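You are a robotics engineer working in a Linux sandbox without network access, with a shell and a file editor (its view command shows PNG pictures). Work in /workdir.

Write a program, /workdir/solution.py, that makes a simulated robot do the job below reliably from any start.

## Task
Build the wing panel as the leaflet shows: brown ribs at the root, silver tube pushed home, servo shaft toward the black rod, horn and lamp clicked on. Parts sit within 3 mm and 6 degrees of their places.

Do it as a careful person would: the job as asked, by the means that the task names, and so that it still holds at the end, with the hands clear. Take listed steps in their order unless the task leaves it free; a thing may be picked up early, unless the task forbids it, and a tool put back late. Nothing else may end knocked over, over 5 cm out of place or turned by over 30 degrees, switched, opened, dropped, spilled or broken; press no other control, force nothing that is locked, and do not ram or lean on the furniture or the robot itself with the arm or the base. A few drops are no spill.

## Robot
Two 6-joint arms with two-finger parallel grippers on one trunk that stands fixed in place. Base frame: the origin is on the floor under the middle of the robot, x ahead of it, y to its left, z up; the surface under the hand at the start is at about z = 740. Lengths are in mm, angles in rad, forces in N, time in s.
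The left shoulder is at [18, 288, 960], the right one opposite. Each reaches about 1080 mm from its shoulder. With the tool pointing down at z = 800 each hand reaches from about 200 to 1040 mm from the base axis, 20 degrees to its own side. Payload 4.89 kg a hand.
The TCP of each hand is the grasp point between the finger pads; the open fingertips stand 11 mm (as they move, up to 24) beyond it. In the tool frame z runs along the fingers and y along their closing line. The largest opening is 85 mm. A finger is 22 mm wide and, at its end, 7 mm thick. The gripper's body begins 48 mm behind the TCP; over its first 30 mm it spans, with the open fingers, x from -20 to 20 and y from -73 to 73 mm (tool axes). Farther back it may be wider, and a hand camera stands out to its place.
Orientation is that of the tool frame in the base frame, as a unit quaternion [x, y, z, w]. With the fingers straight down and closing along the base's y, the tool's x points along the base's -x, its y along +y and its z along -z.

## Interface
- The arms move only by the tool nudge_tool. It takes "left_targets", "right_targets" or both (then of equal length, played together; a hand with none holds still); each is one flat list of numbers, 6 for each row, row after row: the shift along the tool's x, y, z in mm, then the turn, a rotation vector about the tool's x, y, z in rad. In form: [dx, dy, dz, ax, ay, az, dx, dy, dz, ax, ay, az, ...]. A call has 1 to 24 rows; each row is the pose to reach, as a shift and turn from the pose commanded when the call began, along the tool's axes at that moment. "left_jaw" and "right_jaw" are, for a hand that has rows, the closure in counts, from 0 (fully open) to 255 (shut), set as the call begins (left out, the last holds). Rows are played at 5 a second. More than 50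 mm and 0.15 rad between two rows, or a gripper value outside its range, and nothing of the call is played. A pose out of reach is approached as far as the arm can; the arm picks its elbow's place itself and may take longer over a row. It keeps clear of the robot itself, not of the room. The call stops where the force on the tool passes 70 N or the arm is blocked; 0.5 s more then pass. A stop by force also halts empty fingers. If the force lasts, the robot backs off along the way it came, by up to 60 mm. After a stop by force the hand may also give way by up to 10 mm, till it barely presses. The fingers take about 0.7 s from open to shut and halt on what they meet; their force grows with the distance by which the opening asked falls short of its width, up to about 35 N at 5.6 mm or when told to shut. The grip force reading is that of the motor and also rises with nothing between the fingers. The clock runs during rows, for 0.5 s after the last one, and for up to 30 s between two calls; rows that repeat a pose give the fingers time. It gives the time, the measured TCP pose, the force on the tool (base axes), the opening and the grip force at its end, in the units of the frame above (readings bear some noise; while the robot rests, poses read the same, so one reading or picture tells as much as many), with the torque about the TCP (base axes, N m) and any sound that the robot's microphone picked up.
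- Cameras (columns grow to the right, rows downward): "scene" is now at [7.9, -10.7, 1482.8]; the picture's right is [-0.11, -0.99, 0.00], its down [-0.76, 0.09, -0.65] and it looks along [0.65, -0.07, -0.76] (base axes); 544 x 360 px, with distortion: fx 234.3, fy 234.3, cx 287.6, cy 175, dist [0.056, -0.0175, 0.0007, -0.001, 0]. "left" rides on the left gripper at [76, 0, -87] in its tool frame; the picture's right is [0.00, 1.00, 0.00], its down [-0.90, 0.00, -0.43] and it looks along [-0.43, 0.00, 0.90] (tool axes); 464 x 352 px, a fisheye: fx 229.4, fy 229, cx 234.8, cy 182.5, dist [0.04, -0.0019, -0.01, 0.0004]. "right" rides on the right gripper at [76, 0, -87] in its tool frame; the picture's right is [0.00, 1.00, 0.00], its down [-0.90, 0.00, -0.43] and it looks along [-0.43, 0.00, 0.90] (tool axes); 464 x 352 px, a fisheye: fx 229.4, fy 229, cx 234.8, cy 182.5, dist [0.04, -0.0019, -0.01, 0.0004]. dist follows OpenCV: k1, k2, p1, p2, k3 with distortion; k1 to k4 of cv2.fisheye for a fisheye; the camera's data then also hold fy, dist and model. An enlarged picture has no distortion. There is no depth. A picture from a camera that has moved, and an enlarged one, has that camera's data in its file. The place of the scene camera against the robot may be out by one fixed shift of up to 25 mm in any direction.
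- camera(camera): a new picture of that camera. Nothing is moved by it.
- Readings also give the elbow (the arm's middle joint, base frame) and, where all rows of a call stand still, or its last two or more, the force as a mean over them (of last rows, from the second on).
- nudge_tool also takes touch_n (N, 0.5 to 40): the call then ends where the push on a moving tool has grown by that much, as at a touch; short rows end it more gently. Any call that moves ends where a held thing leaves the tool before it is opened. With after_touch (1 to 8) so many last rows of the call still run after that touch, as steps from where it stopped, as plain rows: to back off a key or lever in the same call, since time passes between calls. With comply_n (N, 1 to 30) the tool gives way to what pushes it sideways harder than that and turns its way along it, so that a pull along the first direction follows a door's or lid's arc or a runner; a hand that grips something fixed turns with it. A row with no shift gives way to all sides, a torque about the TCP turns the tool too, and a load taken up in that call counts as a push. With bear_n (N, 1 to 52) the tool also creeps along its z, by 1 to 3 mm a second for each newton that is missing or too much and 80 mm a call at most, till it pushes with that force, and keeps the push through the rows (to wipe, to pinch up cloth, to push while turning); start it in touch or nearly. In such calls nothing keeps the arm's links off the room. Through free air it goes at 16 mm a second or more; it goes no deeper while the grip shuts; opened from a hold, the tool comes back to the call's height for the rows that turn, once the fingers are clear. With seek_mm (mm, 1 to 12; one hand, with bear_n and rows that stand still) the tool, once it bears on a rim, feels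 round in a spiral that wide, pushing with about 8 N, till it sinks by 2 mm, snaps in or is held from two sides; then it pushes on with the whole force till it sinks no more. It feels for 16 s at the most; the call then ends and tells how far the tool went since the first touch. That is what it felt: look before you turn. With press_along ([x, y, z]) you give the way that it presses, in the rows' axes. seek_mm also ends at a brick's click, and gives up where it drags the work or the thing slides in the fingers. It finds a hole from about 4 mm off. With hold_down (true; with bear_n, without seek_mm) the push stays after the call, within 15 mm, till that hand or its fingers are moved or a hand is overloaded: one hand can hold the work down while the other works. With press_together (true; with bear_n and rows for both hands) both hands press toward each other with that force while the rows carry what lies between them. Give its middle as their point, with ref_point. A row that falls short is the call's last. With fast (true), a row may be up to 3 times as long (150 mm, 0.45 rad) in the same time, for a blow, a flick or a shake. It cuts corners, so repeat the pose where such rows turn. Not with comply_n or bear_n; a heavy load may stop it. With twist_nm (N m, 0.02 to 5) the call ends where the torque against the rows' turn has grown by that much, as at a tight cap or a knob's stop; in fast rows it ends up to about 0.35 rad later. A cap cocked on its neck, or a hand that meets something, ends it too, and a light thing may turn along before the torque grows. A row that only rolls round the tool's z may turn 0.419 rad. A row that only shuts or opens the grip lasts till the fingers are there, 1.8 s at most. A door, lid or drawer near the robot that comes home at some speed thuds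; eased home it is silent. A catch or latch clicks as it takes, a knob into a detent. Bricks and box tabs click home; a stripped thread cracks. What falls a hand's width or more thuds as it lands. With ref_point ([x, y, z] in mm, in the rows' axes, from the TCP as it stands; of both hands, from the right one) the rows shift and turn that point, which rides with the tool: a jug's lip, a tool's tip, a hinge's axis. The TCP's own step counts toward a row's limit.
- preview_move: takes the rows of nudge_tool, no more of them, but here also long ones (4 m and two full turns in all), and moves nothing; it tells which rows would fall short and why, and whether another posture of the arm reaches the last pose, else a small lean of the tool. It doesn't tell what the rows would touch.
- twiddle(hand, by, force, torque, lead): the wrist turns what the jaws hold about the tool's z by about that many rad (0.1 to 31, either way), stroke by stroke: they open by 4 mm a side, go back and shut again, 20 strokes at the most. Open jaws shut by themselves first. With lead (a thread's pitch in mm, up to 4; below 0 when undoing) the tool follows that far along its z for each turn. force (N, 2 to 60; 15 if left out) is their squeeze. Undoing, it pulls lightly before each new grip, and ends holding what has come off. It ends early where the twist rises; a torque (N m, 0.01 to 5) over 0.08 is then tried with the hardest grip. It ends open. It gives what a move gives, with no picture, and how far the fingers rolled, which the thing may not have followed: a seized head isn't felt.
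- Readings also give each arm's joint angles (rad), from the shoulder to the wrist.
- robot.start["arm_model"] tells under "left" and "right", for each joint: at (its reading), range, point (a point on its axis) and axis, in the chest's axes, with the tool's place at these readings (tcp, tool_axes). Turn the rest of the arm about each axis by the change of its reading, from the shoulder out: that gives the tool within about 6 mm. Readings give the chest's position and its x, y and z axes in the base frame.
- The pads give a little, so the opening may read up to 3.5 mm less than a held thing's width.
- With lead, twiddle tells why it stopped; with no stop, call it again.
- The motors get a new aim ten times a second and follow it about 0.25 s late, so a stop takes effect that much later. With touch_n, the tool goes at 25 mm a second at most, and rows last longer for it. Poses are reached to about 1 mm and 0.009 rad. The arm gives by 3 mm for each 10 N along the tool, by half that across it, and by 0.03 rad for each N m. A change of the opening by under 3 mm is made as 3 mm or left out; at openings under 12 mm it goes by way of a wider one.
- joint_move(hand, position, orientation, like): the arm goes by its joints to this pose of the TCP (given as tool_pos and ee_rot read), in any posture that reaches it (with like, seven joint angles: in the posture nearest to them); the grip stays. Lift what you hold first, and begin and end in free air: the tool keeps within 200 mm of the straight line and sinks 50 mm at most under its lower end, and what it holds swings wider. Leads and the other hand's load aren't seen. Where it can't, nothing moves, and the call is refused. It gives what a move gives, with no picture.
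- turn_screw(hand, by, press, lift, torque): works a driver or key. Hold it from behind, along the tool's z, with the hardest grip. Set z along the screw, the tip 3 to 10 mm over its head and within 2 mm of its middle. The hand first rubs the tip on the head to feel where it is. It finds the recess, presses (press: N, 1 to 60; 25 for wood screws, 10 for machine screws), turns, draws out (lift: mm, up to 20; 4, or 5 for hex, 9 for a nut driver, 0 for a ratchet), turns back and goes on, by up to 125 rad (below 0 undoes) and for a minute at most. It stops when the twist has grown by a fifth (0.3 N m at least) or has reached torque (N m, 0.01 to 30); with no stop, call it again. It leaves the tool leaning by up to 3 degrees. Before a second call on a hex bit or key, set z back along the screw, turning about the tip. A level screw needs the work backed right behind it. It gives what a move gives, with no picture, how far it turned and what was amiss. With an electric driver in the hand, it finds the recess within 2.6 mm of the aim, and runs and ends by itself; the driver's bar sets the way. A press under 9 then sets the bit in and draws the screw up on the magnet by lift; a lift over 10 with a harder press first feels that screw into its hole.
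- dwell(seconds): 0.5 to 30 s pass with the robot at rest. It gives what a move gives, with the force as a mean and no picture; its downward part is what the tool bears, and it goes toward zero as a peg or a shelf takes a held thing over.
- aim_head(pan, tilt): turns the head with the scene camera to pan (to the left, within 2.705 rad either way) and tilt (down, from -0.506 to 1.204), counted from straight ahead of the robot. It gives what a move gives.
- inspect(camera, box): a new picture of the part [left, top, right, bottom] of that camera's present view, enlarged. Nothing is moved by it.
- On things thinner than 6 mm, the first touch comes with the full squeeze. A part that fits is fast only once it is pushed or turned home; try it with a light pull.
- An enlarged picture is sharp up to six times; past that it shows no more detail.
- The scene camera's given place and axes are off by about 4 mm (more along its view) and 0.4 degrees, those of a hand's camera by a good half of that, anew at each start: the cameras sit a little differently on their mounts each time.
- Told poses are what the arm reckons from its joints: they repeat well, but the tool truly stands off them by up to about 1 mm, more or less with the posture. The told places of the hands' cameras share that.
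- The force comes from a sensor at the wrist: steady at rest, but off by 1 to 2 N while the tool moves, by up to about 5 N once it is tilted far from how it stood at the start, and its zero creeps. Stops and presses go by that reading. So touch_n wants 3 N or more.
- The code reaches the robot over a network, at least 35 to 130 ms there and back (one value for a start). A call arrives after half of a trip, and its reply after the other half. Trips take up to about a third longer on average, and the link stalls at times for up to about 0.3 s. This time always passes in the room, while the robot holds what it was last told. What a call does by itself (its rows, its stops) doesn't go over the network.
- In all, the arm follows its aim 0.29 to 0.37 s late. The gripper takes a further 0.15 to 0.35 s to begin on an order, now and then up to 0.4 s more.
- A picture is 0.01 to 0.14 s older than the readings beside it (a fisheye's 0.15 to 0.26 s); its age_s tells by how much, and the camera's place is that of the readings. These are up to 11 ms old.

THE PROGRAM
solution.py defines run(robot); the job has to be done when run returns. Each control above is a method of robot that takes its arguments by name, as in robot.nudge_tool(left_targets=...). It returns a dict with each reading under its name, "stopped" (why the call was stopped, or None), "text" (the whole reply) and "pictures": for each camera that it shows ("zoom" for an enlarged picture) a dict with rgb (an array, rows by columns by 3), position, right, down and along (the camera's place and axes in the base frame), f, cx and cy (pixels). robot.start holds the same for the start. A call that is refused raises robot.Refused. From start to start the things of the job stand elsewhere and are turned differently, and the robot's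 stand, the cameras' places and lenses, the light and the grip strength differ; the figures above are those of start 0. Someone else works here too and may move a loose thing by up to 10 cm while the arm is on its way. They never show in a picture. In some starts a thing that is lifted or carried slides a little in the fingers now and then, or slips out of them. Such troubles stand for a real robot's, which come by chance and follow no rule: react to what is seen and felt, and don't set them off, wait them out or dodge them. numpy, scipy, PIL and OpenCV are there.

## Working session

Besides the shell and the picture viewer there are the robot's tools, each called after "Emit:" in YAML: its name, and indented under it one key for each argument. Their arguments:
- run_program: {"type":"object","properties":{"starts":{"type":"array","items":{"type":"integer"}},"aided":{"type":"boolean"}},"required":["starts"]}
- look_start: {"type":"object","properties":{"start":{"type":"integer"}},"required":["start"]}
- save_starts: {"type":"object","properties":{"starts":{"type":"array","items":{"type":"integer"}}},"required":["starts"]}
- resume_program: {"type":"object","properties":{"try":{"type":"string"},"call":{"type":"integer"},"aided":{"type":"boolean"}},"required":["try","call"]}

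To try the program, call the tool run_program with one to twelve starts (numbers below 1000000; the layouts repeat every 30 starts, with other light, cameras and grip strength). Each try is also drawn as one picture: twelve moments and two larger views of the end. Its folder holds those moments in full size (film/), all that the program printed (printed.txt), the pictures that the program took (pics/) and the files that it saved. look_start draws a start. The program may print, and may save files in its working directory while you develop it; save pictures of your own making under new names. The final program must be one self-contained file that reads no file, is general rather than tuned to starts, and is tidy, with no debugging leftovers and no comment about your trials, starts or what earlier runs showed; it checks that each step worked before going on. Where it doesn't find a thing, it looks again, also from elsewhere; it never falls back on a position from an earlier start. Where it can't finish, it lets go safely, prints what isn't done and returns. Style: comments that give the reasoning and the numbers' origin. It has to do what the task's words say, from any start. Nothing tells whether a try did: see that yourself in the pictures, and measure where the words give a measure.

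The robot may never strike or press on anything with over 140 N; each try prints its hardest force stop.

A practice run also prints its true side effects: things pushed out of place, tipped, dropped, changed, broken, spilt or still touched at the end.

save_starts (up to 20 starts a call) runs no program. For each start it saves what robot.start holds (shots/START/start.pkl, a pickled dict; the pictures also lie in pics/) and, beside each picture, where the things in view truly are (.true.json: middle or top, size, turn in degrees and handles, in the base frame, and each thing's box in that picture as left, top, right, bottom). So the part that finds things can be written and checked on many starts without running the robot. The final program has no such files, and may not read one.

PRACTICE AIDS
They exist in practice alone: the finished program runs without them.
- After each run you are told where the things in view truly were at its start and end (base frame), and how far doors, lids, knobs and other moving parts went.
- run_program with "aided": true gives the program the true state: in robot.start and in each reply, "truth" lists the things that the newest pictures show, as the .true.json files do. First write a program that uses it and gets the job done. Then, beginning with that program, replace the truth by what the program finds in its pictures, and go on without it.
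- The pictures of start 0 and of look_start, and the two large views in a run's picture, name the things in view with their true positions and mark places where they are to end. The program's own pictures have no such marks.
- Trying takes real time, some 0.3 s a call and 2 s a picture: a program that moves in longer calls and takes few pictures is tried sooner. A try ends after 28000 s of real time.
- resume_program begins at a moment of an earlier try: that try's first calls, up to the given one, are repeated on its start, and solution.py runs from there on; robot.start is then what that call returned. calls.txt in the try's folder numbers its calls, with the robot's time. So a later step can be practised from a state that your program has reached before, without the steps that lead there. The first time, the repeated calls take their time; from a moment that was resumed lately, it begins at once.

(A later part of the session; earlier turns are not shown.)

```bash
cd /workdir; ls; ls dev dev/src runs | head -100; wc -l dev/src/*; cat dev/build.sh; cat dev/src/10_geometry.py dev/src/20_models.py
```

```text
dev
pics
runs
shots
solution.py
start0
dev:
build.sh
cases.py
dbg.py
ed.py
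hooks.py
m_jig.py
m_parts.py
m_parts2.py
m_parts3.py
mont.py
parfit.py
rp.py
src
v1.py
xlib.py

dev/src:
10_geometry.py
20_models.py
30_vision.py
40_robot.py
50_job.py
60_build.py

runs:
002_start1
003_start0
004_start0
005_start0
006_start0
007_start0
008_start0
009_start0
010_start0
010_start10
010_start14
010_start17
010_start18
010_start6
011_start12
012_start0
012_start12
013_start0
013_start12
014_start6
015_start0
015_start6
016_start0
017_start0
018_start0
018_start6
019_start0
019_start12
020_start1
020_start2
020_start3
020_start4
020_start5
020_start8
  133 dev/src/10_geometry.py
  134 dev/src/20_models.py
  267 dev/src/30_vision.py
  273 dev/src/40_robot.py
  241 dev/src/50_job.py
  329 dev/src/60_build.py
 1377 total
#!/bin/bash
# build.sh [final | state-file]
cd /workdir
if [ "$1" = final ]; then cat dev/src/[0-9]*.py | grep -v '#DEV$' > solution.py; else cat dev/src/[0-9]*.py dev/hooks.py > solution.py
  if [ -n "$1" ]; then python -c "
import sys,zlib,base64,re
f=sys.argv[1]; print('_STATE=%r; _OFFSET[0]=%s'%(base64.b64encode(zlib.compress(open(f,'rb').read())).decode(),re.findall(r'state_(\d+)',f)[0]))" $1 >> solution.py; fi
fi
python -c "import ast;ast.parse(open('/workdir/solution.py').read())"
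"""Builds the wing panel on its jig, in the order of the leaflet.

Every thing is a small model made of convex solids, whose edges are fitted to the cameras' pictures.
Places are given in the jig's frame: the origin is on the table, under the crossing of the root rib and
the main spar; x runs to the trailing edge, y from tip to root, z up. Lengths are in mm, angles in rad.
"""
import math
from dataclasses import dataclass
from functools import lru_cache
from itertools import product

import cv2
import numpy as np
from numpy.linalg import inv, norm
from scipy.optimize import least_squares
from scipy.spatial import ConvexHull
from scipy.spatial.transform import Rotation

# ---------------------------------------------------------------------------------------------- geometry

UP = np.array([0.0, 0.0, 1.0])


def twist(v):
    """The pose (or poses) given by a shift and a rotation vector, six numbers each."""
    v = np.asarray(v, float)
    pose = np.zeros(v.shape[:-1] + (4, 4))
    pose[..., :3, :3] = Rotation.from_rotvec(v[..., 3:]).as_matrix()
    pose[..., :3, 3] = v[..., :3]
    pose[..., 3, 3] = 1
    return pose


def untwist(pose):
    return np.r_[pose[:3, 3], Rotation.from_matrix(pose[:3, :3]).as_rotvec()]


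def frame(x=0.0, y=0.0, z=0.0, yaw=0.0):
    return twist([x, y, z, 0, 0, yaw])


def turn(x=0.0, y=0.0, z=0.0):
    return twist([0, 0, 0, x, y, z])


def carry(pose, points):
    return np.asarray(points, float) @ np.swapaxes(pose[..., :3, :3], -1, -2) + (
        pose[:3, 3] if pose.ndim == 2 else pose[:, None, :3, 3])


def unit(v):
    return v / (norm(v, axis=-1, keepdims=True) + 1e-12)


def wrap(angle):
    return (angle + math.pi) % math.tau - math.pi


def box(xs, ys, zs):
    return np.array([(x, y, z) for x in xs for y in ys for z in zs], float)


def prism_x(outline, xs):
    return np.array([(x, y, z) for x in xs for y, z in outline], float)


def prism_y(outline, ys):
    return np.array([(x, y, z) for y in ys for x, z in outline], float)


def lathe(rings, x=0.0, y=0.0, sides=24):
    """A solid of revolution about an upright axis; rings are (radius, height)."""
    a = np.arange(sides) * math.tau / sides
    return np.vstack([np.c_[x + r * np.cos(a), y + r * np.sin(a), np.full(sides, z)] for r, z in rings])


class Shape:
    """A union of convex solids, each given by its corners, with sample points along its outer edges."""

    def __init__(self, solids, spacing=2.0):
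        self.solids = solids
        self.corners = np.vstack(solids)
        self.planes = []
        rows = []
        for corners in solids:
            hull = ConvexHull(corners)
            normals = hull.equations[:, :3]
            self.planes.append(np.unique(hull.equations.round(5), axis=0))
            for a, others in enumerate(hull.neighbors):
                for k, b in enumerate(others):
                    if b > a and normals[a] @ normals[b] < 0.9999:
                        p, q = corners[np.delete(hull.simplices[a], k)]
                        length = norm(q - p)
                        count = max(1, int(length / spacing))
                        # Short edges weigh more per mm: they alone fix a long part lengthwise.
                        weight = length / count / math.sqrt(max(length, 6.0))
                        rows += [np.r_[p + t * (q - p), (q - p) / length, normals[a], normals[b], weight]
                                 for t in (np.arange(count) + 0.5) / count]
        rows = np.array(rows)
        points, a, b = rows[:, :3], rows[:, 6:9], rows[:, 9:12]
        # An edge is a mere seam where one of its faces runs on into another solid.
        seam = (self.distance(points + 0.1 * a - 0.03 * b) < 0) | (self.distance(points + 0.1 * b - 0.03 * a) < 0)
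        self.points, self.along, self.face_a, self.face_b = np.hsplit(rows[~seam, :12], 4)
        self.weight = rows[~seam, 12]
        self.low, self.high = self.corners.min(0), self.corners.max(0)
        self.middle = (self.low + self.high) / 2
        self.radius = norm(self.corners - self.middle, axis=1).max()

    def distance(self, points):
        """A lower bound on each point's distance from the shape; below zero inside it."""
        return np.min([(points @ p[:, :3].T + p[:, 3]).max(1) for p in self.planes], axis=0)

    def gap(self, other, pose, enough):
        """The room between this shape and another one that has that pose in its frame, up to enough."""
        room = enough
        if norm(carry(pose, other.middle) - self.middle) < self.radius + other.radius + enough:
            for shape, points in ((self, carry(pose, other.points)), (other, carry(inv(pose), self.points))):
                points = points[((points > shape.low - room) & (points < shape.high + room)).all(1)]
                if len(points):
                    room = min(room, shape.distance(points).min())
        return room

    def hides(self, points, eye, margin):
        """Which points the shape, grown by the margin, hides from the eye."""
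        hidden = np.zeros(len(points), bool)
        for p in self.planes:
            near = points @ p[:, :3].T + p[:, 3] - margin
            far = p[:, :3] @ eye + p[:, 3] - margin
            cut = near / np.where(near == far, 1e-9, near - far)
            enter = np.where(near > 0, np.where(far > 0, 2, cut), 0).max(1)
            leave = np.where((near <= 0) & (far > 0), cut, 1).min(1)
            hidden |= enter < leave
        return hidden


# ------------------------------------------------------------------------------------------------ models
# All sizes were measured on close pictures of the kit; the places come from the leaflet's view from above.
# A part's frame has x along its length, y across it (the way the fingers close) and z up.

TABLE = 740.0                                   # height of the table in the base frame
SLOTS = (0, -45, -90, -135, -180, -250, -290)   # y of the rib slots, from the root
TIP_SLOT = -337
SADDLES = (-22, -158, -310)                     # y of the spar saddles and of the trailing edge's rests
BED = 30.0                                      # height of the combs, saddles and rests


def jig_solids():
    def post(middle, inner, outer, foot, top):
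        side = math.copysign(1, inner)
        return [(middle + inner, foot), (middle + outer, foot), (middle + outer, top),
                (middle + inner + 1.4 * side, top), (middle + inner, top - 2.6)]

    solids = [box((-66, 144), (-372, 35), (0, 11.1)), prism_x(post(0, 12, 18, 11.1, 37.3), (-8, 8))]
    for xs in ((-26, -14), (74, 86)):
        solids.append(box(xs, (-354.3, 16), (11.1, BED)))
        for side in (1, -1):
            solids += [prism_x(post(y, 2.3 * side, 8.4 * side, BED, 39.4), xs) for y in SLOTS]
            solids.append(prism_x(post(TIP_SLOT, 11.35 * side, 17.3 * side, BED, 39.4), xs))
    for y in SADDLES:
        ys = (y - 6, y + 6)
        solids += [box((-12, 12), ys, (11.1, BED)), box((108, 142), ys, (11.1, BED)),
                   prism_y(post(0, 135.3, 142, BED, 36.3), ys)]
        solids += [prism_y(post(0, 5.25 * side, 12 * side, BED, 36), ys) for side in (1, -1)]
    return solids


# The aerofoil of ribs and tip as (distance from the nose, height), and its notches as (from, to, floor).
FOIL_TOP = ((0, 9.2), (1.8, 13), (5, 16.6), (9.4, 19.4), (18.5, 22.9), (25, 25), (40, 27.3), (53.5, 28),
            (66.5, 28), (80, 27), (95, 25), (113.4, 21.3), (126.5, 18.7), (170, 6.4))
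FOIL_BOTTOM = ((0, 9.2), (1.8, 5.7), (6, 3.2), (14, 1.2), (25, 0.3), (40, 0), (170, 0))
NOTCHES = ((10.7, 17.3, 15.2), (54.7, 65.3, 22), (114.7, 125.3, 14.3))
CHAMFER = 1.2


def foil_slice(start, end, floor=None, roof=None):
    """The outline of the aerofoil between two distances from the nose, with x from mid-chord."""
    stops = sorted({start, end, *(c for c, _ in FOIL_TOP + FOIL_BOTTOM if start < c < end)})
    lower = [(c - 85, np.interp(c, *zip(*FOIL_BOTTOM)) if roof is None else roof) for c in stops]
    if floor is not None:
        return lower + [(start - 85, floor), (end - 85, floor)]
    inner = (start + CHAMFER * (start > 0), end - CHAMFER * (end < 170))
    tops = [*inner, *(c for c in stops if inner[0] < c < inner[1])]
    return (lower + [(c - 85, np.interp(c, *zip(*FOIL_TOP))) for c in tops]
            + [(c - 85, np.interp(c, *zip(*FOIL_TOP)) - 2) for c in (start, end) if 0 < c < 170])


def foil_solids(ys):
    bounds = [0, *(c for notch in NOTCHES for c in notch[:2]), 170]
    outlines = [foil_slice(start, end) for start, end in zip(bounds[::2], bounds[1::2])]
    # The main spar's notch has a twin from below, for the lower spar.
    outlines += [foil_slice(*notch, roof=6.2 if notch is NOTCHES[1] else None) for notch in NOTCHES]
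    return [prism_y(outline, ys) for outline in outlines]


def tip_solids():
    whole = np.array(foil_slice(0, 170))
    outer = np.vstack([prism_y(whole, (-3.2,)), prism_y(whole * (1, 0.86), (-11,))])
    return foil_solids((-3.2, 11)) + [outer, lathe(((7.3, 22), (7.3, 28.1)), -0.8, 2),
                                      lathe(((1.9, 28.1), (1.9, 32.5), (1.1, 34.2)), -0.8, 2, 12)]


def mount_solids():
    def wall(inner, outer, side):
        """In section, with the chamfer that leads the servo in."""
        return np.array([(inner, 0), (outer, 0), (outer, 12.4), (inner + 1.7, 12.4), (inner, 10.3)]) * (side, 1)

    solids = [box((-33, -21.1), (-11.6, 11.6), (12.4, 14.7)), box((24.4, 33), (-11.6, 11.6), (4.7, 7.1))]
    for side in (1, -1):
        solids += [box((19.4 * side, 24.4 * side), (-11.6, 11.6), (0, 12.4)),
                   prism_x(wall(7.2, 11.6, side), (-19.4, 19.4)), prism_y(wall(14.4, 19.4, side), (-7.2, 7.2))]
    return solids


SHAFT = -7.15   # x of the shaft on the servo
JIG = Shape(jig_solids(), 3.0)
COMBS = Shape(JIG.solids[1:], 3.0)   # the jig's blue parts
SPAR = Shape([box((-175, 175), (-5, 5), (0, 6))])
RIB = Shape(foil_solids((-2, 2)), 1.3)
TIP = Shape(tip_solids())
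STRIP = Shape([prism_x(((-12.5, 0), (12.5, 0), (12.5, 2), (-12.5, 6.3)), (-168, 168))])
ROD = Shape([lathe(((3, -175), (3, 175)))[:, (2, 0, 1)] + (0, 0, 3)], 3.0)
TUBE = Shape([lathe(((2.5, -92.5), (4, -89.2), (4, 89.2), (2.5, 92.5)))[:, (2, 0, 1)] + (0, 0, 4)])
MOUNT = Shape(mount_solids(), 1.5)
SERVO = Shape([box((-14, 14), (-6.65, 6.65), (0, 25.6)), box((-19.4, 19.4), (-6.65, 6.65), (18.6, 20.3)),
               lathe(((6.44, 25.6), (6.44, 29.6)), SHAFT), lathe(((2.6, 25.6), (2.6, 28.9)), 1.3, 0, 16),
               lathe(((2.44, 29.6), (2.44, 33.2), (1.7, 34.4)), SHAFT, 0, 16)], 1.0)
HORN = Shape([lathe(((5.5, 0), (5.5, 9))), box((4, 22), (-3, 3), (6.9, 8.9))], 1.0)
LAMP = Shape([lathe(((6.5, 0), (6.5, 10), (5.3, 12.5), (3.2, 15), (1, 16)))], 1.0)

# What the parts come in, and the leaflet, which leans back by 30 degrees from its foot at x = 0.
RACK = Shape([box((-57, 66), (-105, 105), (0, 5))], 3.0)
RACK_SLOTS = [frame(0, y, 5) for y in range(90, -91, -30)]
FULL_RACK = Shape(RACK.solids + [carry(slot, solid) for slot in RACK_SLOTS for solid in RIB.solids], 3.0)
SPAR_TRAY = Shape([box((-104, 104), (-50, 50), (0, 4))]
                  + [box((x - 4, x + 4), (-50, 50), (4, 18)) for x in (-100, 100)], 4.0)
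LONG_TRAY = Shape([box((-74, 74), (-52, 60), (0, 4))]
                  + [box((x - 5, x + 5), (-52, 60), (4, 18)) for x in (-69, 69)], 4.0)
TRAY_HEIGHT = 14.0
LEAFLET = Shape([prism_y(((0, 2), (150, 262), (200, 0), (3, 0)), (-212, 212))], 6.0)
LEAFLET_FOOT = Shape([box((0, 50), (-212, 212), (0, 2))], 6.0)


@dataclass(frozen=True)
class Kind:
    """What there is to know about one sort of part."""
    name: str
    shape: Shape
    colour: str
    width: float        # across the faces that the fingers take
    grips: tuple        # (x, z) of the fingertips' middle on the part, the better ones first
    turns: int = 1      # in how many ways, turned about z, it is the same part
    shelf: float = 0.0  # the height at which it is laid out


# The long parts are taken where the fingers later pass between ribs, saddles and rests; the tube by the end
# that stays outside the wing; the servo above the mount's rim.
SPRUCE_SPAR = Kind('spar', SPAR, 'spruce', 10, ((6.5, -1.5), (51.5, 2), (-51, 2)), 2, TRAY_HEIGHT)
BROWN_RIB = Kind('brown rib', RIB, 'brown', 4, ((0, 10), (-8, 10), (8, 10)), 1, 5.0)
BALSA_RIB = Kind('balsa rib', RIB, 'balsa', 4, BROWN_RIB.grips, 1, 5.0)
WING_TIP = Kind('wing tip', TIP, 'white', 22, ((0, 8), (-10, 8), (10, 8)))
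EDGE_STRIP = Kind('trailing edge', STRIP, 'balsa', 25, ((-44.5, -2), (46, -2)), 1, TRAY_HEIGHT)
CARBON_ROD = Kind('black rod', ROD, 'black', 6, ((6.5, -1), (51.5, -1), (-51, -1)), 2, TRAY_HEIGHT)
SILVER_TUBE = Kind('silver tube', TUBE, 'silver', 8, ((90, 1), (-90, 1)), 2, TRAY_HEIGHT)
SERVO_MOUNT = Kind('servo mount', MOUNT, 'orange', 23.2, ((0, 3), (-8, 3), (8, 3)))
AILERON_SERVO = Kind('servo', SERVO, 'grey', 13.3, ((-3, 21.5), (-7, 21.5), (3, 21.5)))
SERVO_HORN = Kind('horn', HORN, 'white', 11, ((0, 1.8), (4, 1.8), (-4, 1.8), (7, 1.8), (-7, 1.8)))
RED_LAMP = Kind('lamp', LAMP, 'red', 13, ((0, 2), (5, 2), (-5, 2)), 12)
```

```bash
cd /workdir; cat dev/src/30_vision.py dev/src/40_robot.py
```

```text
# ------------------------------------------------------------------------------------------------ vision

# Colours are judged against the green mat, which cancels the light and the camera's cast. Each has ranges of
# warmth log(R/B), greenness log(G/sqrt(RB)) and lightness log(mean/mat's mean), with the mat set to MAT.
MAT = np.array([70.0, 105.0, 86.0], np.float32)
COLOURS = {
    'mat': ((-0.3, -0.05), (0.2, 0.45), (-0.6, 0.5)),
    'blue': ((-1.4, -0.3), (-0.3, 0.08), (-0.8, 1.0)),
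    'spruce': ((0.45, 0.85), (0.07, 0.17), (-0.4, 0.8)),
    'balsa': ((0.2, 0.48), (0.02, 0.11), (-0.35, 0.9)),
    'brown': ((0.45, 1.1), (-0.03, 0.08), (-1.0, 0.45)),
    'wood': ((0.2, 1.1), (-0.03, 0.11), (-1.0, 0.9)),
    'white': ((-0.08, 0.07), (-0.06, 0.05), (0.45, 2.0)),
    'pale': ((-0.1, 0.16), (-0.06, 0.05), (-0.6, 2.0)),     # white in the fingers' shadow
    'silver': ((-0.08, 0.14), (-0.05, 0.09), (-0.1, 2.0)),
    'paper': ((0.0, 0.2), (-0.04, 0.06), (0.3, 2.0)),
    'black': ((-0.2, 0.2), (-0.1, 0.1), (-3.0, -0.6)),
    'grey': ((-0.1, 0.08), (-0.02, 0.12), (-0.9, 0.2)),
    'orange': ((0.95, 1.6), (-0.1, 0.1), (-0.8, 0.7)),
    'red': ((0.6, 1.8), (-0.9, -0.28), (-1.0, 0.6)),
}
COLOUR_BLUR = (0.08, 0.05, 0.2)    # how gradually the three ranges end


def mat_colour(rgb):
    """The mat's colour in a picture, or None if it hardly shows."""
    flat = rgb[::3, ::3].reshape(-1, 3).astype(np.float32)
    red, green, blue = np.log(flat + 8).T
    mat = (green - red > 0.3) & (green - blue > 0.08) & (flat[:, 1] > 45)
    return np.median(flat[mat], axis=0) if mat.mean() > 0.03 else None


class Picture:
    """An enlarged, so undistorted, picture. Its pose is the camera's: x to the right, y down, z ahead."""

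    def __init__(self, rgb, focal, centre, pose, mat):
        self.rgb, self.focal, self.centre, self.pose = rgb, focal, np.array(centre), pose
        self.soft = cv2.GaussianBlur(rgb.astype(np.float32), (0, 0), 0.8)
        red, green, blue = cv2.split(np.log(self.soft * (MAT / mat) + 8))
        self.tones = (red - blue, green - (red + blue) / 2, (red + green + blue) / 3 - np.log(MAT + 8).mean())
        self.blockers = []      # (shape, pose, margin) of what stands in the way
        self.stacks = {}
        self.open = np.ones(rgb.shape[:2], np.float32)      # where a search may look

    def layers(self, colour):
        """The picture with a fourth layer, from 0 to 1: how well each pixel has that colour."""
        if colour not in self.stacks:
            miss = sum((np.maximum(np.maximum(low - tone, tone - high), 0) / blur) ** 2
                       for tone, (low, high), blur in zip(self.tones, COLOURS[colour], COLOUR_BLUR))
            self.stacks[colour] = np.dstack([self.soft, np.exp(-miss).astype(np.float32)])
        return self.stacks[colour]

    def keep_to_table(self):
        """Closes floor, walls and the table's dark edge to a search: all that is outside the mat's outline."""
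        mat = cv2.morphologyEx((self.layers('mat')[..., 3] > 0.7).astype(np.uint8), cv2.MORPH_OPEN, np.ones((5, 5)))
        if mat.any():
            self.open[:] = 0
            cv2.fillConvexPoly(self.open, cv2.convexHull(cv2.findNonZero(mat)), 1)

    def cover(self, shape, pose):
        """Closes what a known thing takes up to a search."""
        for solid in shape.solids:
            outline = cv2.convexHull(self.pixels(solid, pose).clip(-9999, 9999).round().astype(np.int32))
            cv2.fillConvexPoly(self.open, outline, 0)
            cv2.polylines(self.open, [outline], True, 0, 2)

    @property
    def eye(self):
        return self.pose[:3, 3]

    def pixels(self, points, pose=np.eye(4)):
        """Where points, given in a frame with that pose (or those poses), lie in the picture."""
        seen = carry(inv(self.pose) @ pose, points)
        return self.centre + self.focal * seen[..., :2] / np.maximum(seen[..., 2:], 1.0)

    def ground(self, pixels, height):
        """The points at that height which lie behind the pixels."""
        rays = np.c_[(np.atleast_2d(pixels) - self.centre) / self.focal, np.ones(len(np.atleast_2d(pixels)))]
        rays = rays @ self.pose[:3, :3].T
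        return self.eye + rays * (height - self.eye[2]) / np.minimum(rays[:, 2:], -0.05)

    def holds(self, pixels):
        return ((pixels > 3) & (pixels < np.array(self.rgb.shape[1::-1]) - 4)).all(-1)

    def scale(self, points):
        """Pixels per mm at the points."""
        return self.focal / np.maximum((points - self.eye) @ self.pose[:3, 2], 1.0)


def sample(image, pixels):
    pixels = pixels.astype(np.float32)
    return cv2.remap(image, pixels[..., 0], pixels[..., 1], cv2.INTER_LINEAR, borderMode=cv2.BORDER_REPLICATE)


class Edges:
    """The edges of a posed shape that a picture should show."""

    def __init__(self, picture, shape, pose, blockers=(), most=700):
        self.picture = picture
        eye = carry(inv(pose), picture.eye)
        view = unit(eye - shape.points)
        a, b = (view * shape.face_a).sum(1), (view * shape.face_b).sum(1)
        crease = (a > 0) & (b > 0) & ((shape.face_a * shape.face_b).sum(1) < 0.8)
        index = np.flatnonzero(((a * b < 0) | crease) & picture.holds(picture.pixels(shape.points, pose)))
        index = index[~shape.hides(shape.points[index], eye, -0.05)]
        for other, where, margin in (*picture.blockers, *blockers):
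            index = index[~other.hides(carry(inv(where) @ pose, shape.points[index]),
                                       carry(inv(where), picture.eye), margin)]
        # Thinning by weight spares the short edges.
        total = np.cumsum(shape.weight[index])
        self.weight = shape.weight[index]
        if len(index) > most:
            keep, count = np.unique(np.searchsorted(total, (np.arange(most) + 0.5) / most * total[-1]),
                                    return_counts=True)
            index, self.weight = index[keep], count * total[-1] / most
        self.points, self.outline = shape.points[index], ~crease[index]
        at = picture.pixels(self.points, pose)
        self.along = unit(picture.pixels(self.points + 0.2 * shape.along[index], pose) - at)
        self.out = self.along[:, ::-1] * (-1, 1)
        outward = picture.pixels(self.points + 0.2 * (shape.face_a + shape.face_b)[index], pose) - at
        self.out *= np.where((self.out * outward).sum(1) < 0, -1, 1)[:, None]
        self.scale = picture.scale(carry(pose, self.points))

    def __len__(self):
        return len(self.points)

    def score(self, poses, gap, colour):
        """For each pose, the share of the edges that have a step across them and the colour on their inside."""
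        at = self.picture.pixels(self.points, poses)
        step = self.out * np.maximum(gap * self.scale, 1.2)[:, None]
        image = self.picture.layers(colour)
        inner, outer = sample(image, at - step), sample(image, at + step)
        change = ((inner[..., :3] - outer[..., :3]) ** 2).sum(-1)
        sharp = change / (change + 18.0 ** 2)
        fits = np.where(self.outline, sharp * (0.15 + 0.85 * inner[..., 3]) * (1 - 0.4 * outer[..., 3]),
                        (0.5 + 0.5 * sharp) * (0.1 + 0.5 * (inner[..., 3] * outer[..., 3])))
        return (fits * self.picture.holds(at)) @ self.weight

    def match(self, pose, reach):
        """Looks across each edge, up to the reach in mm, for a step; gives its pixel and how much it counts."""
        at = self.picture.pixels(self.points, pose)
        span = np.maximum(reach * self.scale, 2.0)
        count = int(min(24, max(5, 2 * span.max())))
        offsets = np.linspace(-1, 1, 2 * count + 1) * span[:, None]
        line = at[:, None] + offsets[..., None] * self.out[:, None]
        across = 0.7 * self.out[:, None]
        slope = norm(sum(sample(self.picture.soft, line + across + k * self.along[:, None])
                         - sample(self.picture.soft, line - across + k * self.along[:, None])
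                         for k in (-1.5, 0, 1.5)), axis=2) / 3
        left, middle, right = slope[:, :-2], slope[:, 1:-1], slope[:, 2:]
        peaks = middle * ((middle >= left) & (middle > right))
        best = np.argmax(peaks * np.exp(-(offsets[:, 1:-1] / span[:, None]) ** 2), axis=1)
        a, b, c, peak, offset = (v[np.arange(len(best)), best] for v in (left, middle, right, peaks, offsets[:, 1:]))
        offset = offset + 0.5 * (a - c) / np.minimum(a - 2 * b + c, -1e-6) * span / count * (peak > 0)
        return at + offset[:, None] * self.out, peak ** 2 / (peak ** 2 + 6.0 ** 2) * (peak > 2.5)


def search(pictures, shape, colour, pose, spread, blockers=(), tries=700):
    """The best scoring pose within the spread (six half-widths in the shape's axes), by narrowing random draws."""
    sets = [e for e in (Edges(p, shape, pose, blockers, 200) for p in pictures) if len(e)]
    if not sets:
        return pose
    random = np.random.default_rng(0)
    spread = np.array(spread, float)
    lever = np.r_[1, 1, 1, np.sqrt(np.roll(shape.corners.var(0), 1) + np.roll(shape.corners.var(0), 2))]
    draws = random.uniform(-1, 1, (2 * tries, 6)) * spread
    for gap in (1.6, 1.2, 0.8, 0.5):
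        scores = sum(e.score(pose @ twist(draws), gap, colour) for e in sets)
        best = draws[np.argsort(-scores)[:12]]
        width = np.minimum(np.maximum(0.6 * gap / lever, 0.5 * best.std(0)), 0.5 * spread)
        draws = np.vstack([best, best[random.integers(0, 12, tries)] + random.normal(size=(tries, 6)) * width])
    return pose @ twist(best[0])


def solve(residuals, prior, sigma, weights, tolerance):
    """Robust Gauss-Newton: the step that brings the residuals (in pixels) to zero, held by a prior."""
    step = np.zeros(len(sigma))
    base = residuals(step)
    jacobian = np.array([(residuals(1e-5 * e) - base) / 1e-5 for e in np.eye(len(sigma))]).T
    for _ in range(5):
        w = weights / (1 + ((base + jacobian @ step) / tolerance) ** 2) ** 2
        information = jacobian.T @ (jacobian * w[:, None]) + np.diag(1 / np.square(sigma))
        step = np.linalg.solve(information, -jacobian.T @ (w * base) - prior / np.square(sigma))
    return step


REACHES = (1.5, 0.8, 0.5)   # mm: how far each round of a fit looks for its edges


def refine(pictures, shape, pose, sigma, prior=None, blockers=(), reaches=REACHES):
    """Fits the shape's edges to the pictures; sigma says how far each freedom may stray from the prior pose."""
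    prior = pose if prior is None else prior
    sets = [e for e in (Edges(p, shape, pose, blockers) for p in pictures) if len(e)]
    for reach in reaches if sets else ():
        found = [e.match(pose, reach) for e in sets]

        def residuals(step):
            moved = pose @ twist(step)
            return np.concatenate([((e.picture.pixels(e.points, moved) - at) * e.out).sum(1)
                                   for e, (at, _) in zip(sets, found)])

        # Close up, it is no longer the pixels that limit a fit but the model, which is good to some 0.3 mm.
        weights = np.concatenate([e.weight * trust / (1 + (0.3 * e.scale) ** 2) for e, (_, trust) in zip(sets, found)])
        tolerance = np.concatenate([np.maximum(0.6 * reach * e.scale, 1.0) for e in sets])
        pose = pose @ twist(solve(residuals, untwist(inv(prior) @ pose), np.array(sigma), weights, tolerance))
    return pose


def support(pictures, shape, colour, pose, blockers=()):
    """How well the pictures bear the pose out, from 0 to about 0.8."""
    sets = [e for e in (Edges(p, shape, pose, blockers) for p in pictures) if len(e)]
    return sum(e.score(pose[None], 0.5, colour)[0] for e in sets) / (sum(e.weight.sum() for e in sets) + 3.0)


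def confirm(pictures, shape, colour, expected, sigma, spread, blockers):
    """(support, pose) of a shape that should be within sigma of the expected pose.

    Among many edges some other pose always fits a little, so one within the spread must fit clearly better."""
    near = refine(pictures, shape, expected, sigma, None, blockers)
    far = search(pictures, shape, colour, expected, spread, blockers)
    far = refine(pictures, shape, far, np.add(sigma, spread), expected, blockers)
    fits = [(support(pictures, shape, colour, pose, blockers), pose) for pose in (near, far)]
    log('     near', round(fits[0][0], 2), untwist(inv(expected) @ near) * DEG, 'far', round(fits[1][0], 2), untwist(inv(expected) @ far) * DEG)  #DEV
    show('confirm', pictures, [(shape, near, blockers), (shape, far, blockers)], colour, expected, sigma, spread)  #DEV
    return fits[int(fits[1][0] > fits[0][0] + 0.06)]


def sightings(picture, shape, colour, region, rest=np.eye(4), most=4, swing=None):
    """Poses at which the shape, resting as given, may lie in the region ((x0, x1), (y0, y1)); best first.

    The picture is laid flat at the shape's height, and the shape's outline from above is slid and turned over it.
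    Long outlines look the same after half a turn, so they are turned by no more than that."""
    rest = frame(*-carry(rest, shape.middle)[:2]) @ rest
    solids = [carry(rest, solid) for solid in shape.solids]
    corners = np.vstack(solids)
    height = 0.35 * corners[:, 2].min() + 0.65 * corners[:, 2].max()
    radius = norm(corners[:, :2], axis=1).max()
    cell = 2.5 if radius > 50 else 1.5
    swing = swing or (math.pi / 2 if radius > 25 else math.pi)
    xs, ys = (np.arange(low - radius, high + radius, cell) for low, high in region)
    at = picture.pixels(np.dstack([*np.meshgrid(xs, ys), np.full((len(ys), len(xs)), height)]))
    flat = sample(picture.layers(colour)[..., 3] * picture.open, at) * picture.holds(at)
    half = int(radius / cell) + 5
    best, best_yaw = np.zeros_like(flat), np.zeros_like(flat)
    for yaw in np.arange(-swing, swing, min(0.3, 4.5 / radius)):
        mask = np.zeros((2 * half + 1,) * 2, np.uint8)
        for solid in solids:
            outline = (carry(frame(yaw=yaw), solid)[:, :2] / cell + half) * 16
            cv2.fillConvexPoly(mask, cv2.convexHull(outline.astype(np.int32)), 1, cv2.LINE_4, 4)
        ring = cv2.dilate(mask, np.ones((7, 7))) - cv2.dilate(mask, np.ones((3, 3)))
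        fit = cv2.filter2D(flat, -1, (mask / mask.sum() - ring / ring.sum()).astype(np.float32),
                           borderType=cv2.BORDER_CONSTANT)
        best_yaw[fit > best] = yaw
        best = np.maximum(best, fit)
    best *= np.outer(abs(ys - np.mean(region[1])) < np.ptp(region[1]) / 2,
                     abs(xs - np.mean(region[0])) < np.ptp(region[0]) / 2)
    poses = []
    while len(poses) < most and best.max() > 0.12:
        row, column = np.unravel_index(best.argmax(), best.shape)
        place = frame(xs[column], ys[row], 0, best_yaw[row, column])
        poses.append(place @ rest)
        taken = cv2.convexHull(((carry(place, corners)[:, :2] - (xs[0], ys[0])) / cell).astype(np.int32))
        cv2.fillConvexPoly(best, taken, 0)
        cv2.polylines(best, [taken], True, 0, 7)
    return poses


# ------------------------------------------------------------------------------------------------- robot

DOWN = np.diag([-1.0, 1.0, -1.0, 1.0])      # fingers down, closing along y, camera toward the robot
FINGERTIP = 24.0                            # how far nearly shut fingers reach beyond the TCP
JAW_WIDTHS = ((0, 255), (8.8, 230), (15, 210), (25.2, 180), (38.8, 140), (58.4, 80), (85.2, 0))   # (mm, counts)
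ROW_SHIFT, ROW_TURN, ROWS = 45.0, 0.135, 24     # a little under the limits of a row, and the rows of a call


class Trouble(Exception):
    """A step didn't work out."""


class Dropped(Trouble):
    """The thing that was held is gone."""


class Link:
    """The robot, with its latest readings."""

    def __init__(self, robot):
        self.robot, self.reply = robot, robot.start
        self.heard = ''

    def call(self, control, **arguments):
        try:
            reply = getattr(self.robot, control)(**arguments)
        except self.robot.Refused as refusal:
            raise Trouble(f'{control} was refused: {refusal}') from refusal
        self.reply = {**self.reply, **reply}
        self.heard += ' '.join(line for line in reply['text'].splitlines() if line.startswith('heard'))
        return reply


def camera_pose(data):
    pose = frame(*data['position'])
    pose[:3, :3] = Rotation.from_matrix(np.c_[data['right'], data['down'], data['along']]).as_matrix()
    return pose


class Camera:
    """A camera that gives enlarged pictures, posed in the jig's frame."""

    def __init__(self, link, name):
        self.link, self.name = link, name
        self.data = link.robot.start['pictures'][name]
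        self.size = np.array(np.shape(self.data['rgb'])[1::-1])
        self.jig = frame(z=TABLE)       # the jig in the base frame, as it appears to this camera
        self.mount = np.eye(4)          # how the camera truly sits against its told pose
        self.mat = MAT

    def raw_pixels(self, slopes):
        """Where rays with these slopes (x/z, y/z) lie in the distorted picture; the leading terms will do."""
        radius, k = norm(slopes, axis=1, keepdims=True) + 1e-9, self.data['dist']
        angle = np.arctan(radius) if self.data['model'] == 'fisheye' else np.minimum(radius, 1.4)
        bent = angle * (1 + k[0] * angle ** 2 + k[1] * angle ** 4)
        return (self.data['cx'], self.data['cy']) + self.data['f'] * slopes / radius * bent

    def enlarge(self, slopes, aspect):
        """An enlarged picture that takes in those rays, as far as the camera sees them."""
        at = self.raw_pixels(slopes).clip(0, self.size)
        shape = np.array([aspect, 1.0])
        # Past six times an enlarged picture shows no more, and a very wide one wastes its pixels on the corners.
        size = np.clip((np.ptp(at, axis=0) / shape).max(), self.size[0] / 6 / aspect + 1, 250) * shape
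        corner = ((at.min(0) + at.max(0) - size) / 2).clip(0, self.size - size - 1)
        reply = self.link.call('inspect', camera=self.name, box=[int(v) for v in (*corner, *(corner + size))])
        return reply['pictures']['zoom']

    def picture(self, rgb, focal, centre, told):
        mat = mat_colour(rgb)
        self.mat = self.mat if mat is None else mat
        picture = Picture(rgb, focal, centre, inv(self.jig) @ told @ self.mount, self.mat)
        picture.told = told
        return picture

    def slopes(self, points, told):
        seen = carry(inv(inv(self.jig) @ told @ self.mount), points)
        return seen[:, :2] / np.maximum(seen[:, 2:], 1.0)

    def shoot(self, points, told, aspect):
        zoom = self.enlarge(self.slopes(points, told), aspect)
        return self.picture(np.asarray(zoom['rgb']), zoom['f'], (zoom['cx'], zoom['cy']), camera_pose(zoom))


class Head(Camera):
    TILE = np.array([0.56, 0.36])   # slopes spanned by one tile of a panorama: about a pixel per mm on the table

    def __init__(self, link):
        super().__init__(link, 'scene')
        self.told = camera_pose(self.data)

    def aim(self, point):
        x, y, z = carry(self.jig, point) - self.told[:3, 3]
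        self.link.call('aim_head', pan=math.atan2(y, x), tilt=math.atan2(-z, math.hypot(x, y)))
        self.told = camera_pose(self.link.call('camera', camera=self.name)['pictures'][self.name])

    def look(self, points):
        return self.shoot(points, self.told, self.size[0] / self.size[1])

    def panorama(self, points):
        """One sharp picture of a wide area. Its tiles share eye and axes, so they join by scale and shift alone."""
        slopes = self.slopes(points, self.told)
        low, span = slopes.min(0), np.ptp(slopes, axis=0)
        counts = np.ceil(span / (0.94 * self.TILE)).astype(int)
        focal = self.size[0] / self.TILE[0]
        size = (span * focal).astype(int)
        total, weights = np.zeros((size[1], size[0], 3), np.float32), np.zeros((size[1], size[0], 1), np.float32)
        for cell in np.ndindex(*counts):
            middle = low + (np.array(cell) + 0.5) * span / counts
            zoom = self.enlarge(middle + 0.53 * span / counts * [(-1, -1), (-1, 1), (1, -1), (1, 1)],
                                self.size[0] / self.size[1])
            rgb, scale = np.asarray(zoom['rgb'], np.float32), focal / zoom['f']
            placing = np.c_[scale * np.eye(2), -low * focal - scale * np.array([zoom['cx'], zoom['cy']])]
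            weight = cv2.warpAffine(np.pad(np.ones(np.array(rgb.shape[:2]) - 4), 2), placing, size)[..., None]
            total += weight * cv2.warpAffine(rgb, placing, size, flags=cv2.INTER_CUBIC)
            weights += weight
        rgb = (total / np.maximum(weights, 1e-6)).clip(0, 255).astype(np.uint8)
        return self.picture(rgb, focal, -low * focal, camera_pose(zoom))


@lru_cache(None)
def gripper(width, with_camera=True):
    """The gripper at that opening, in the tool's frame: body, camera, pads, their links and knuckles."""
    half = width / 2
    tip = FINGERTIP + 0.2 - 57 + math.sqrt(57 ** 2 - (half - 6.3) ** 2)     # the fingers swing on 57 mm links
    solids = [box((-38, 38), (-42, 42), (-150, -70))] + [box((38, 98), (-24, 24), (-125, -72))] * with_camera
    for side in (1, -1):
        link = ((half + 7.5, tip - 6), (half + 16.5, tip - 16), (half + 20, tip - 40), (half + 7.5, tip - 40))
        knuckle = ((half + 2, tip - 38), (half + 24, tip - 38), (max(half + 31, 58), -62), (max(half + 31, 58), -78),
                   (8, -78))
        solids += [box((-11, 11), (half * side, (half + 7.5) * side), (tip - 38, tip)),
                   prism_x(np.array(link) * (side, 1), (-8, 8)), prism_x(np.array(knuckle) * (side, 1), (-20, 20))]
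    return Shape(solids, 4.0)


def swing_and_yaw(tool):
    """Splits the tool's orientation into its lean from upright (a level rotation vector) and its yaw."""
    axis = np.cross(-UP, tool[:3, 2])
    swing = unit(axis) * math.atan2(norm(axis), -tool[2, 2])
    upright = turn(*-swing) @ tool @ DOWN
    return swing, math.atan2(upright[1, 0], upright[0, 0])


class Arm(Camera):
    """An arm with its gripper and camera. Its poses are the TCP's, in the jig's frame."""

    def __init__(self, link, name):
        super().__init__(link, name)
        self.side = 1 if name == 'left' else -1
        self.camera_in_tool = inv(self.told) @ camera_pose(self.data)
        # The arm waits high and to its own side, out of the head's view and the other arm's way.
        self.parking = frame(480, 620 * self.side, 1080, 0.3 * self.side) @ DOWN
        self.aim = self.told    # the commanded pose, from which rows count; in the base frame
        self.held = None        # the thing in the fingers
        self.grip = None        # the tool's pose in that thing's frame
        self.origin = None      # the tool's pose as it took that thing

    def reading(self, name):
        return self.link.reply[f'{self.name}_{name}']

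    @property
    def told(self):
        pose = frame(*self.reading('tool_pos'))
        pose[:3, :3] = Rotation.from_quat(self.reading('ee_rot')).as_matrix()
        return pose

    @property
    def tool(self):
        return inv(self.jig) @ self.told

    @property
    def width(self):
        return self.reading('width')

    @property
    def body(self):
        """The gripper as something that blocks a view."""
        return gripper(round(max(self.width, 0)), False), self.tool, 0.8

    def posture(self, tool):
        """How many mm of reach are to spare at that pose, and the heading of the arm's plane.

        From the arm's model: the shoulder's axes cross at (60, 420, 960), the wrist is 242 mm behind the TCP and
        133 mm beside the arm's plane, a 100 mm link leads to it, and the two long links span 817 mm."""
        pose = self.jig @ tool
        wrist = pose[:3, 3] - 242 * pose[:3, 2] - (60, 420 * self.side, 960)
        heading = math.atan2(wrist[1], wrist[0]) + self.side * math.asin(133 / max(norm(wrist[:2]), 133))
        ahead = np.array([math.cos(heading), math.sin(heading), 0])
        end = wrist - 100 * unit(np.cross(pose[:3, 2], np.cross(UP, ahead)))
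        return 817 - math.hypot(end @ ahead, end[2]), heading

    def roll(self, tool):
        """The last joint's angle at that pose, near enough."""
        return wrap(swing_and_yaw(self.jig @ tool)[1] - self.posture(tool)[1])

    def reaches(self, tool):
        return self.posture(tool)[0] > 6 and abs(self.roll(tool)) < 2.8

    def pulled_in(self, tool):
        """The pose, shifted toward the shoulder as far as the reach calls for."""
        while self.posture(tool)[0] < 8:
            heading = self.posture(tool)[1]
            tool = frame(-5 * math.cos(heading), -5 * math.sin(heading)) @ tool
        return tool

    def path(self, start, goal, step=ROW_SHIFT):
        """Poses a row apart on the straight way, turning the way round that the last joint allows."""
        ends = []
        for pose in (start, goal):
            swing, yaw = swing_and_yaw(pose)
            heading = self.posture(pose)[1]
            ends.append(np.r_[pose[:3, 3], swing, heading + wrap(yaw - heading)])
        change = ends[1] - ends[0]
        count = max(1, math.ceil(max(norm(change[:3]) / step, (norm(change[3:6]) + abs(change[6])) / ROW_TURN)))
        return [twist(v[:6]) @ frame(yaw=v[6]) @ DOWN for v in np.linspace(*ends, count + 1)[1:]]

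    def play(self, poses, opening=None, **options):
        """One call of rows."""
        start, end = self.aim, self.jig @ poses[-1]
        options[f'{self.name}_targets'] = [float(v) for pose in poses for v in untwist(inv(start) @ self.jig @ pose)]
        if opening is not None:
            options[f'{self.name}_jaw'] = int(np.interp(opening, *zip(*JAW_WIDTHS)))
        reply = self.link.call('nudge_tool', **options)
        if not reply['stopped']:
            self.aim = end
        elif "on the row's line" in reply['text']:
            way = unit((end - start)[:3, 3])
            self.aim = frame(*way * (way @ (self.told - end)[:3, 3])) @ end
        else:
            self.aim = self.told
        return reply

    def resync(self):
        """Commands the present pose outright, in free air.

        After a stop the commanded pose is known only as finely as the readings, and a long way magnifies that.
        With it known, the arm is off by no more than half of its steps, which are 1 mm and 0.01 rad."""
        self.aim = self.told
        self.link.call('joint_move', hand=self.name, position=self.aim[:3, 3].tolist(),
                       orientation=Rotation.from_matrix(self.aim[:3, :3]).as_quat().tolist(),
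                       like=self.reading('joint angles'))

    def follow(self, poses, opening=None, **options):
        """Plays the poses and comes to rest at the last; tells whether something stopped the arm on the way."""
        poses = poses + poses[-1:]
        for first in range(0, len(poses), ROWS - 2):
            stopped = self.play(poses[first:first + ROWS - 2], opening, **options)['stopped']
            if self.held and opening is None and ('left the tool' in (stopped or '') or self.width < 1.5):
                raise Dropped(f'the {self.held.kind.name} slipped out of the fingers')
            if stopped:
                return True
        return False

    def move(self, goal, opening=None):
        """Goes through free air to the goal."""
        if self.follow(self.path(inv(self.jig) @ self.aim, goal), opening):
            raise Trouble(f'the {self.name} arm was stopped: {self.link.reply["stopped"]}')
        if norm((self.tool - goal)[:3, 3]) > 12:
            raise Trouble(f'the {self.name} arm fell short')

    def feel(self, goal, force, step):
        """Goes to the goal by steps of that length, unless it meets that force first; tells whether it did."""
        return self.follow(self.path(inv(self.jig) @ self.aim, goal, step), touch_n=force)

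    def set_fingers(self, opening):
        self.play([self.tool], opening)
        self.play([self.tool])

    def look(self, points):
        picture = self.shoot(points, self.told @ self.camera_in_tool, 1.0)
        picture.blockers.append(self.body)
        return picture
```

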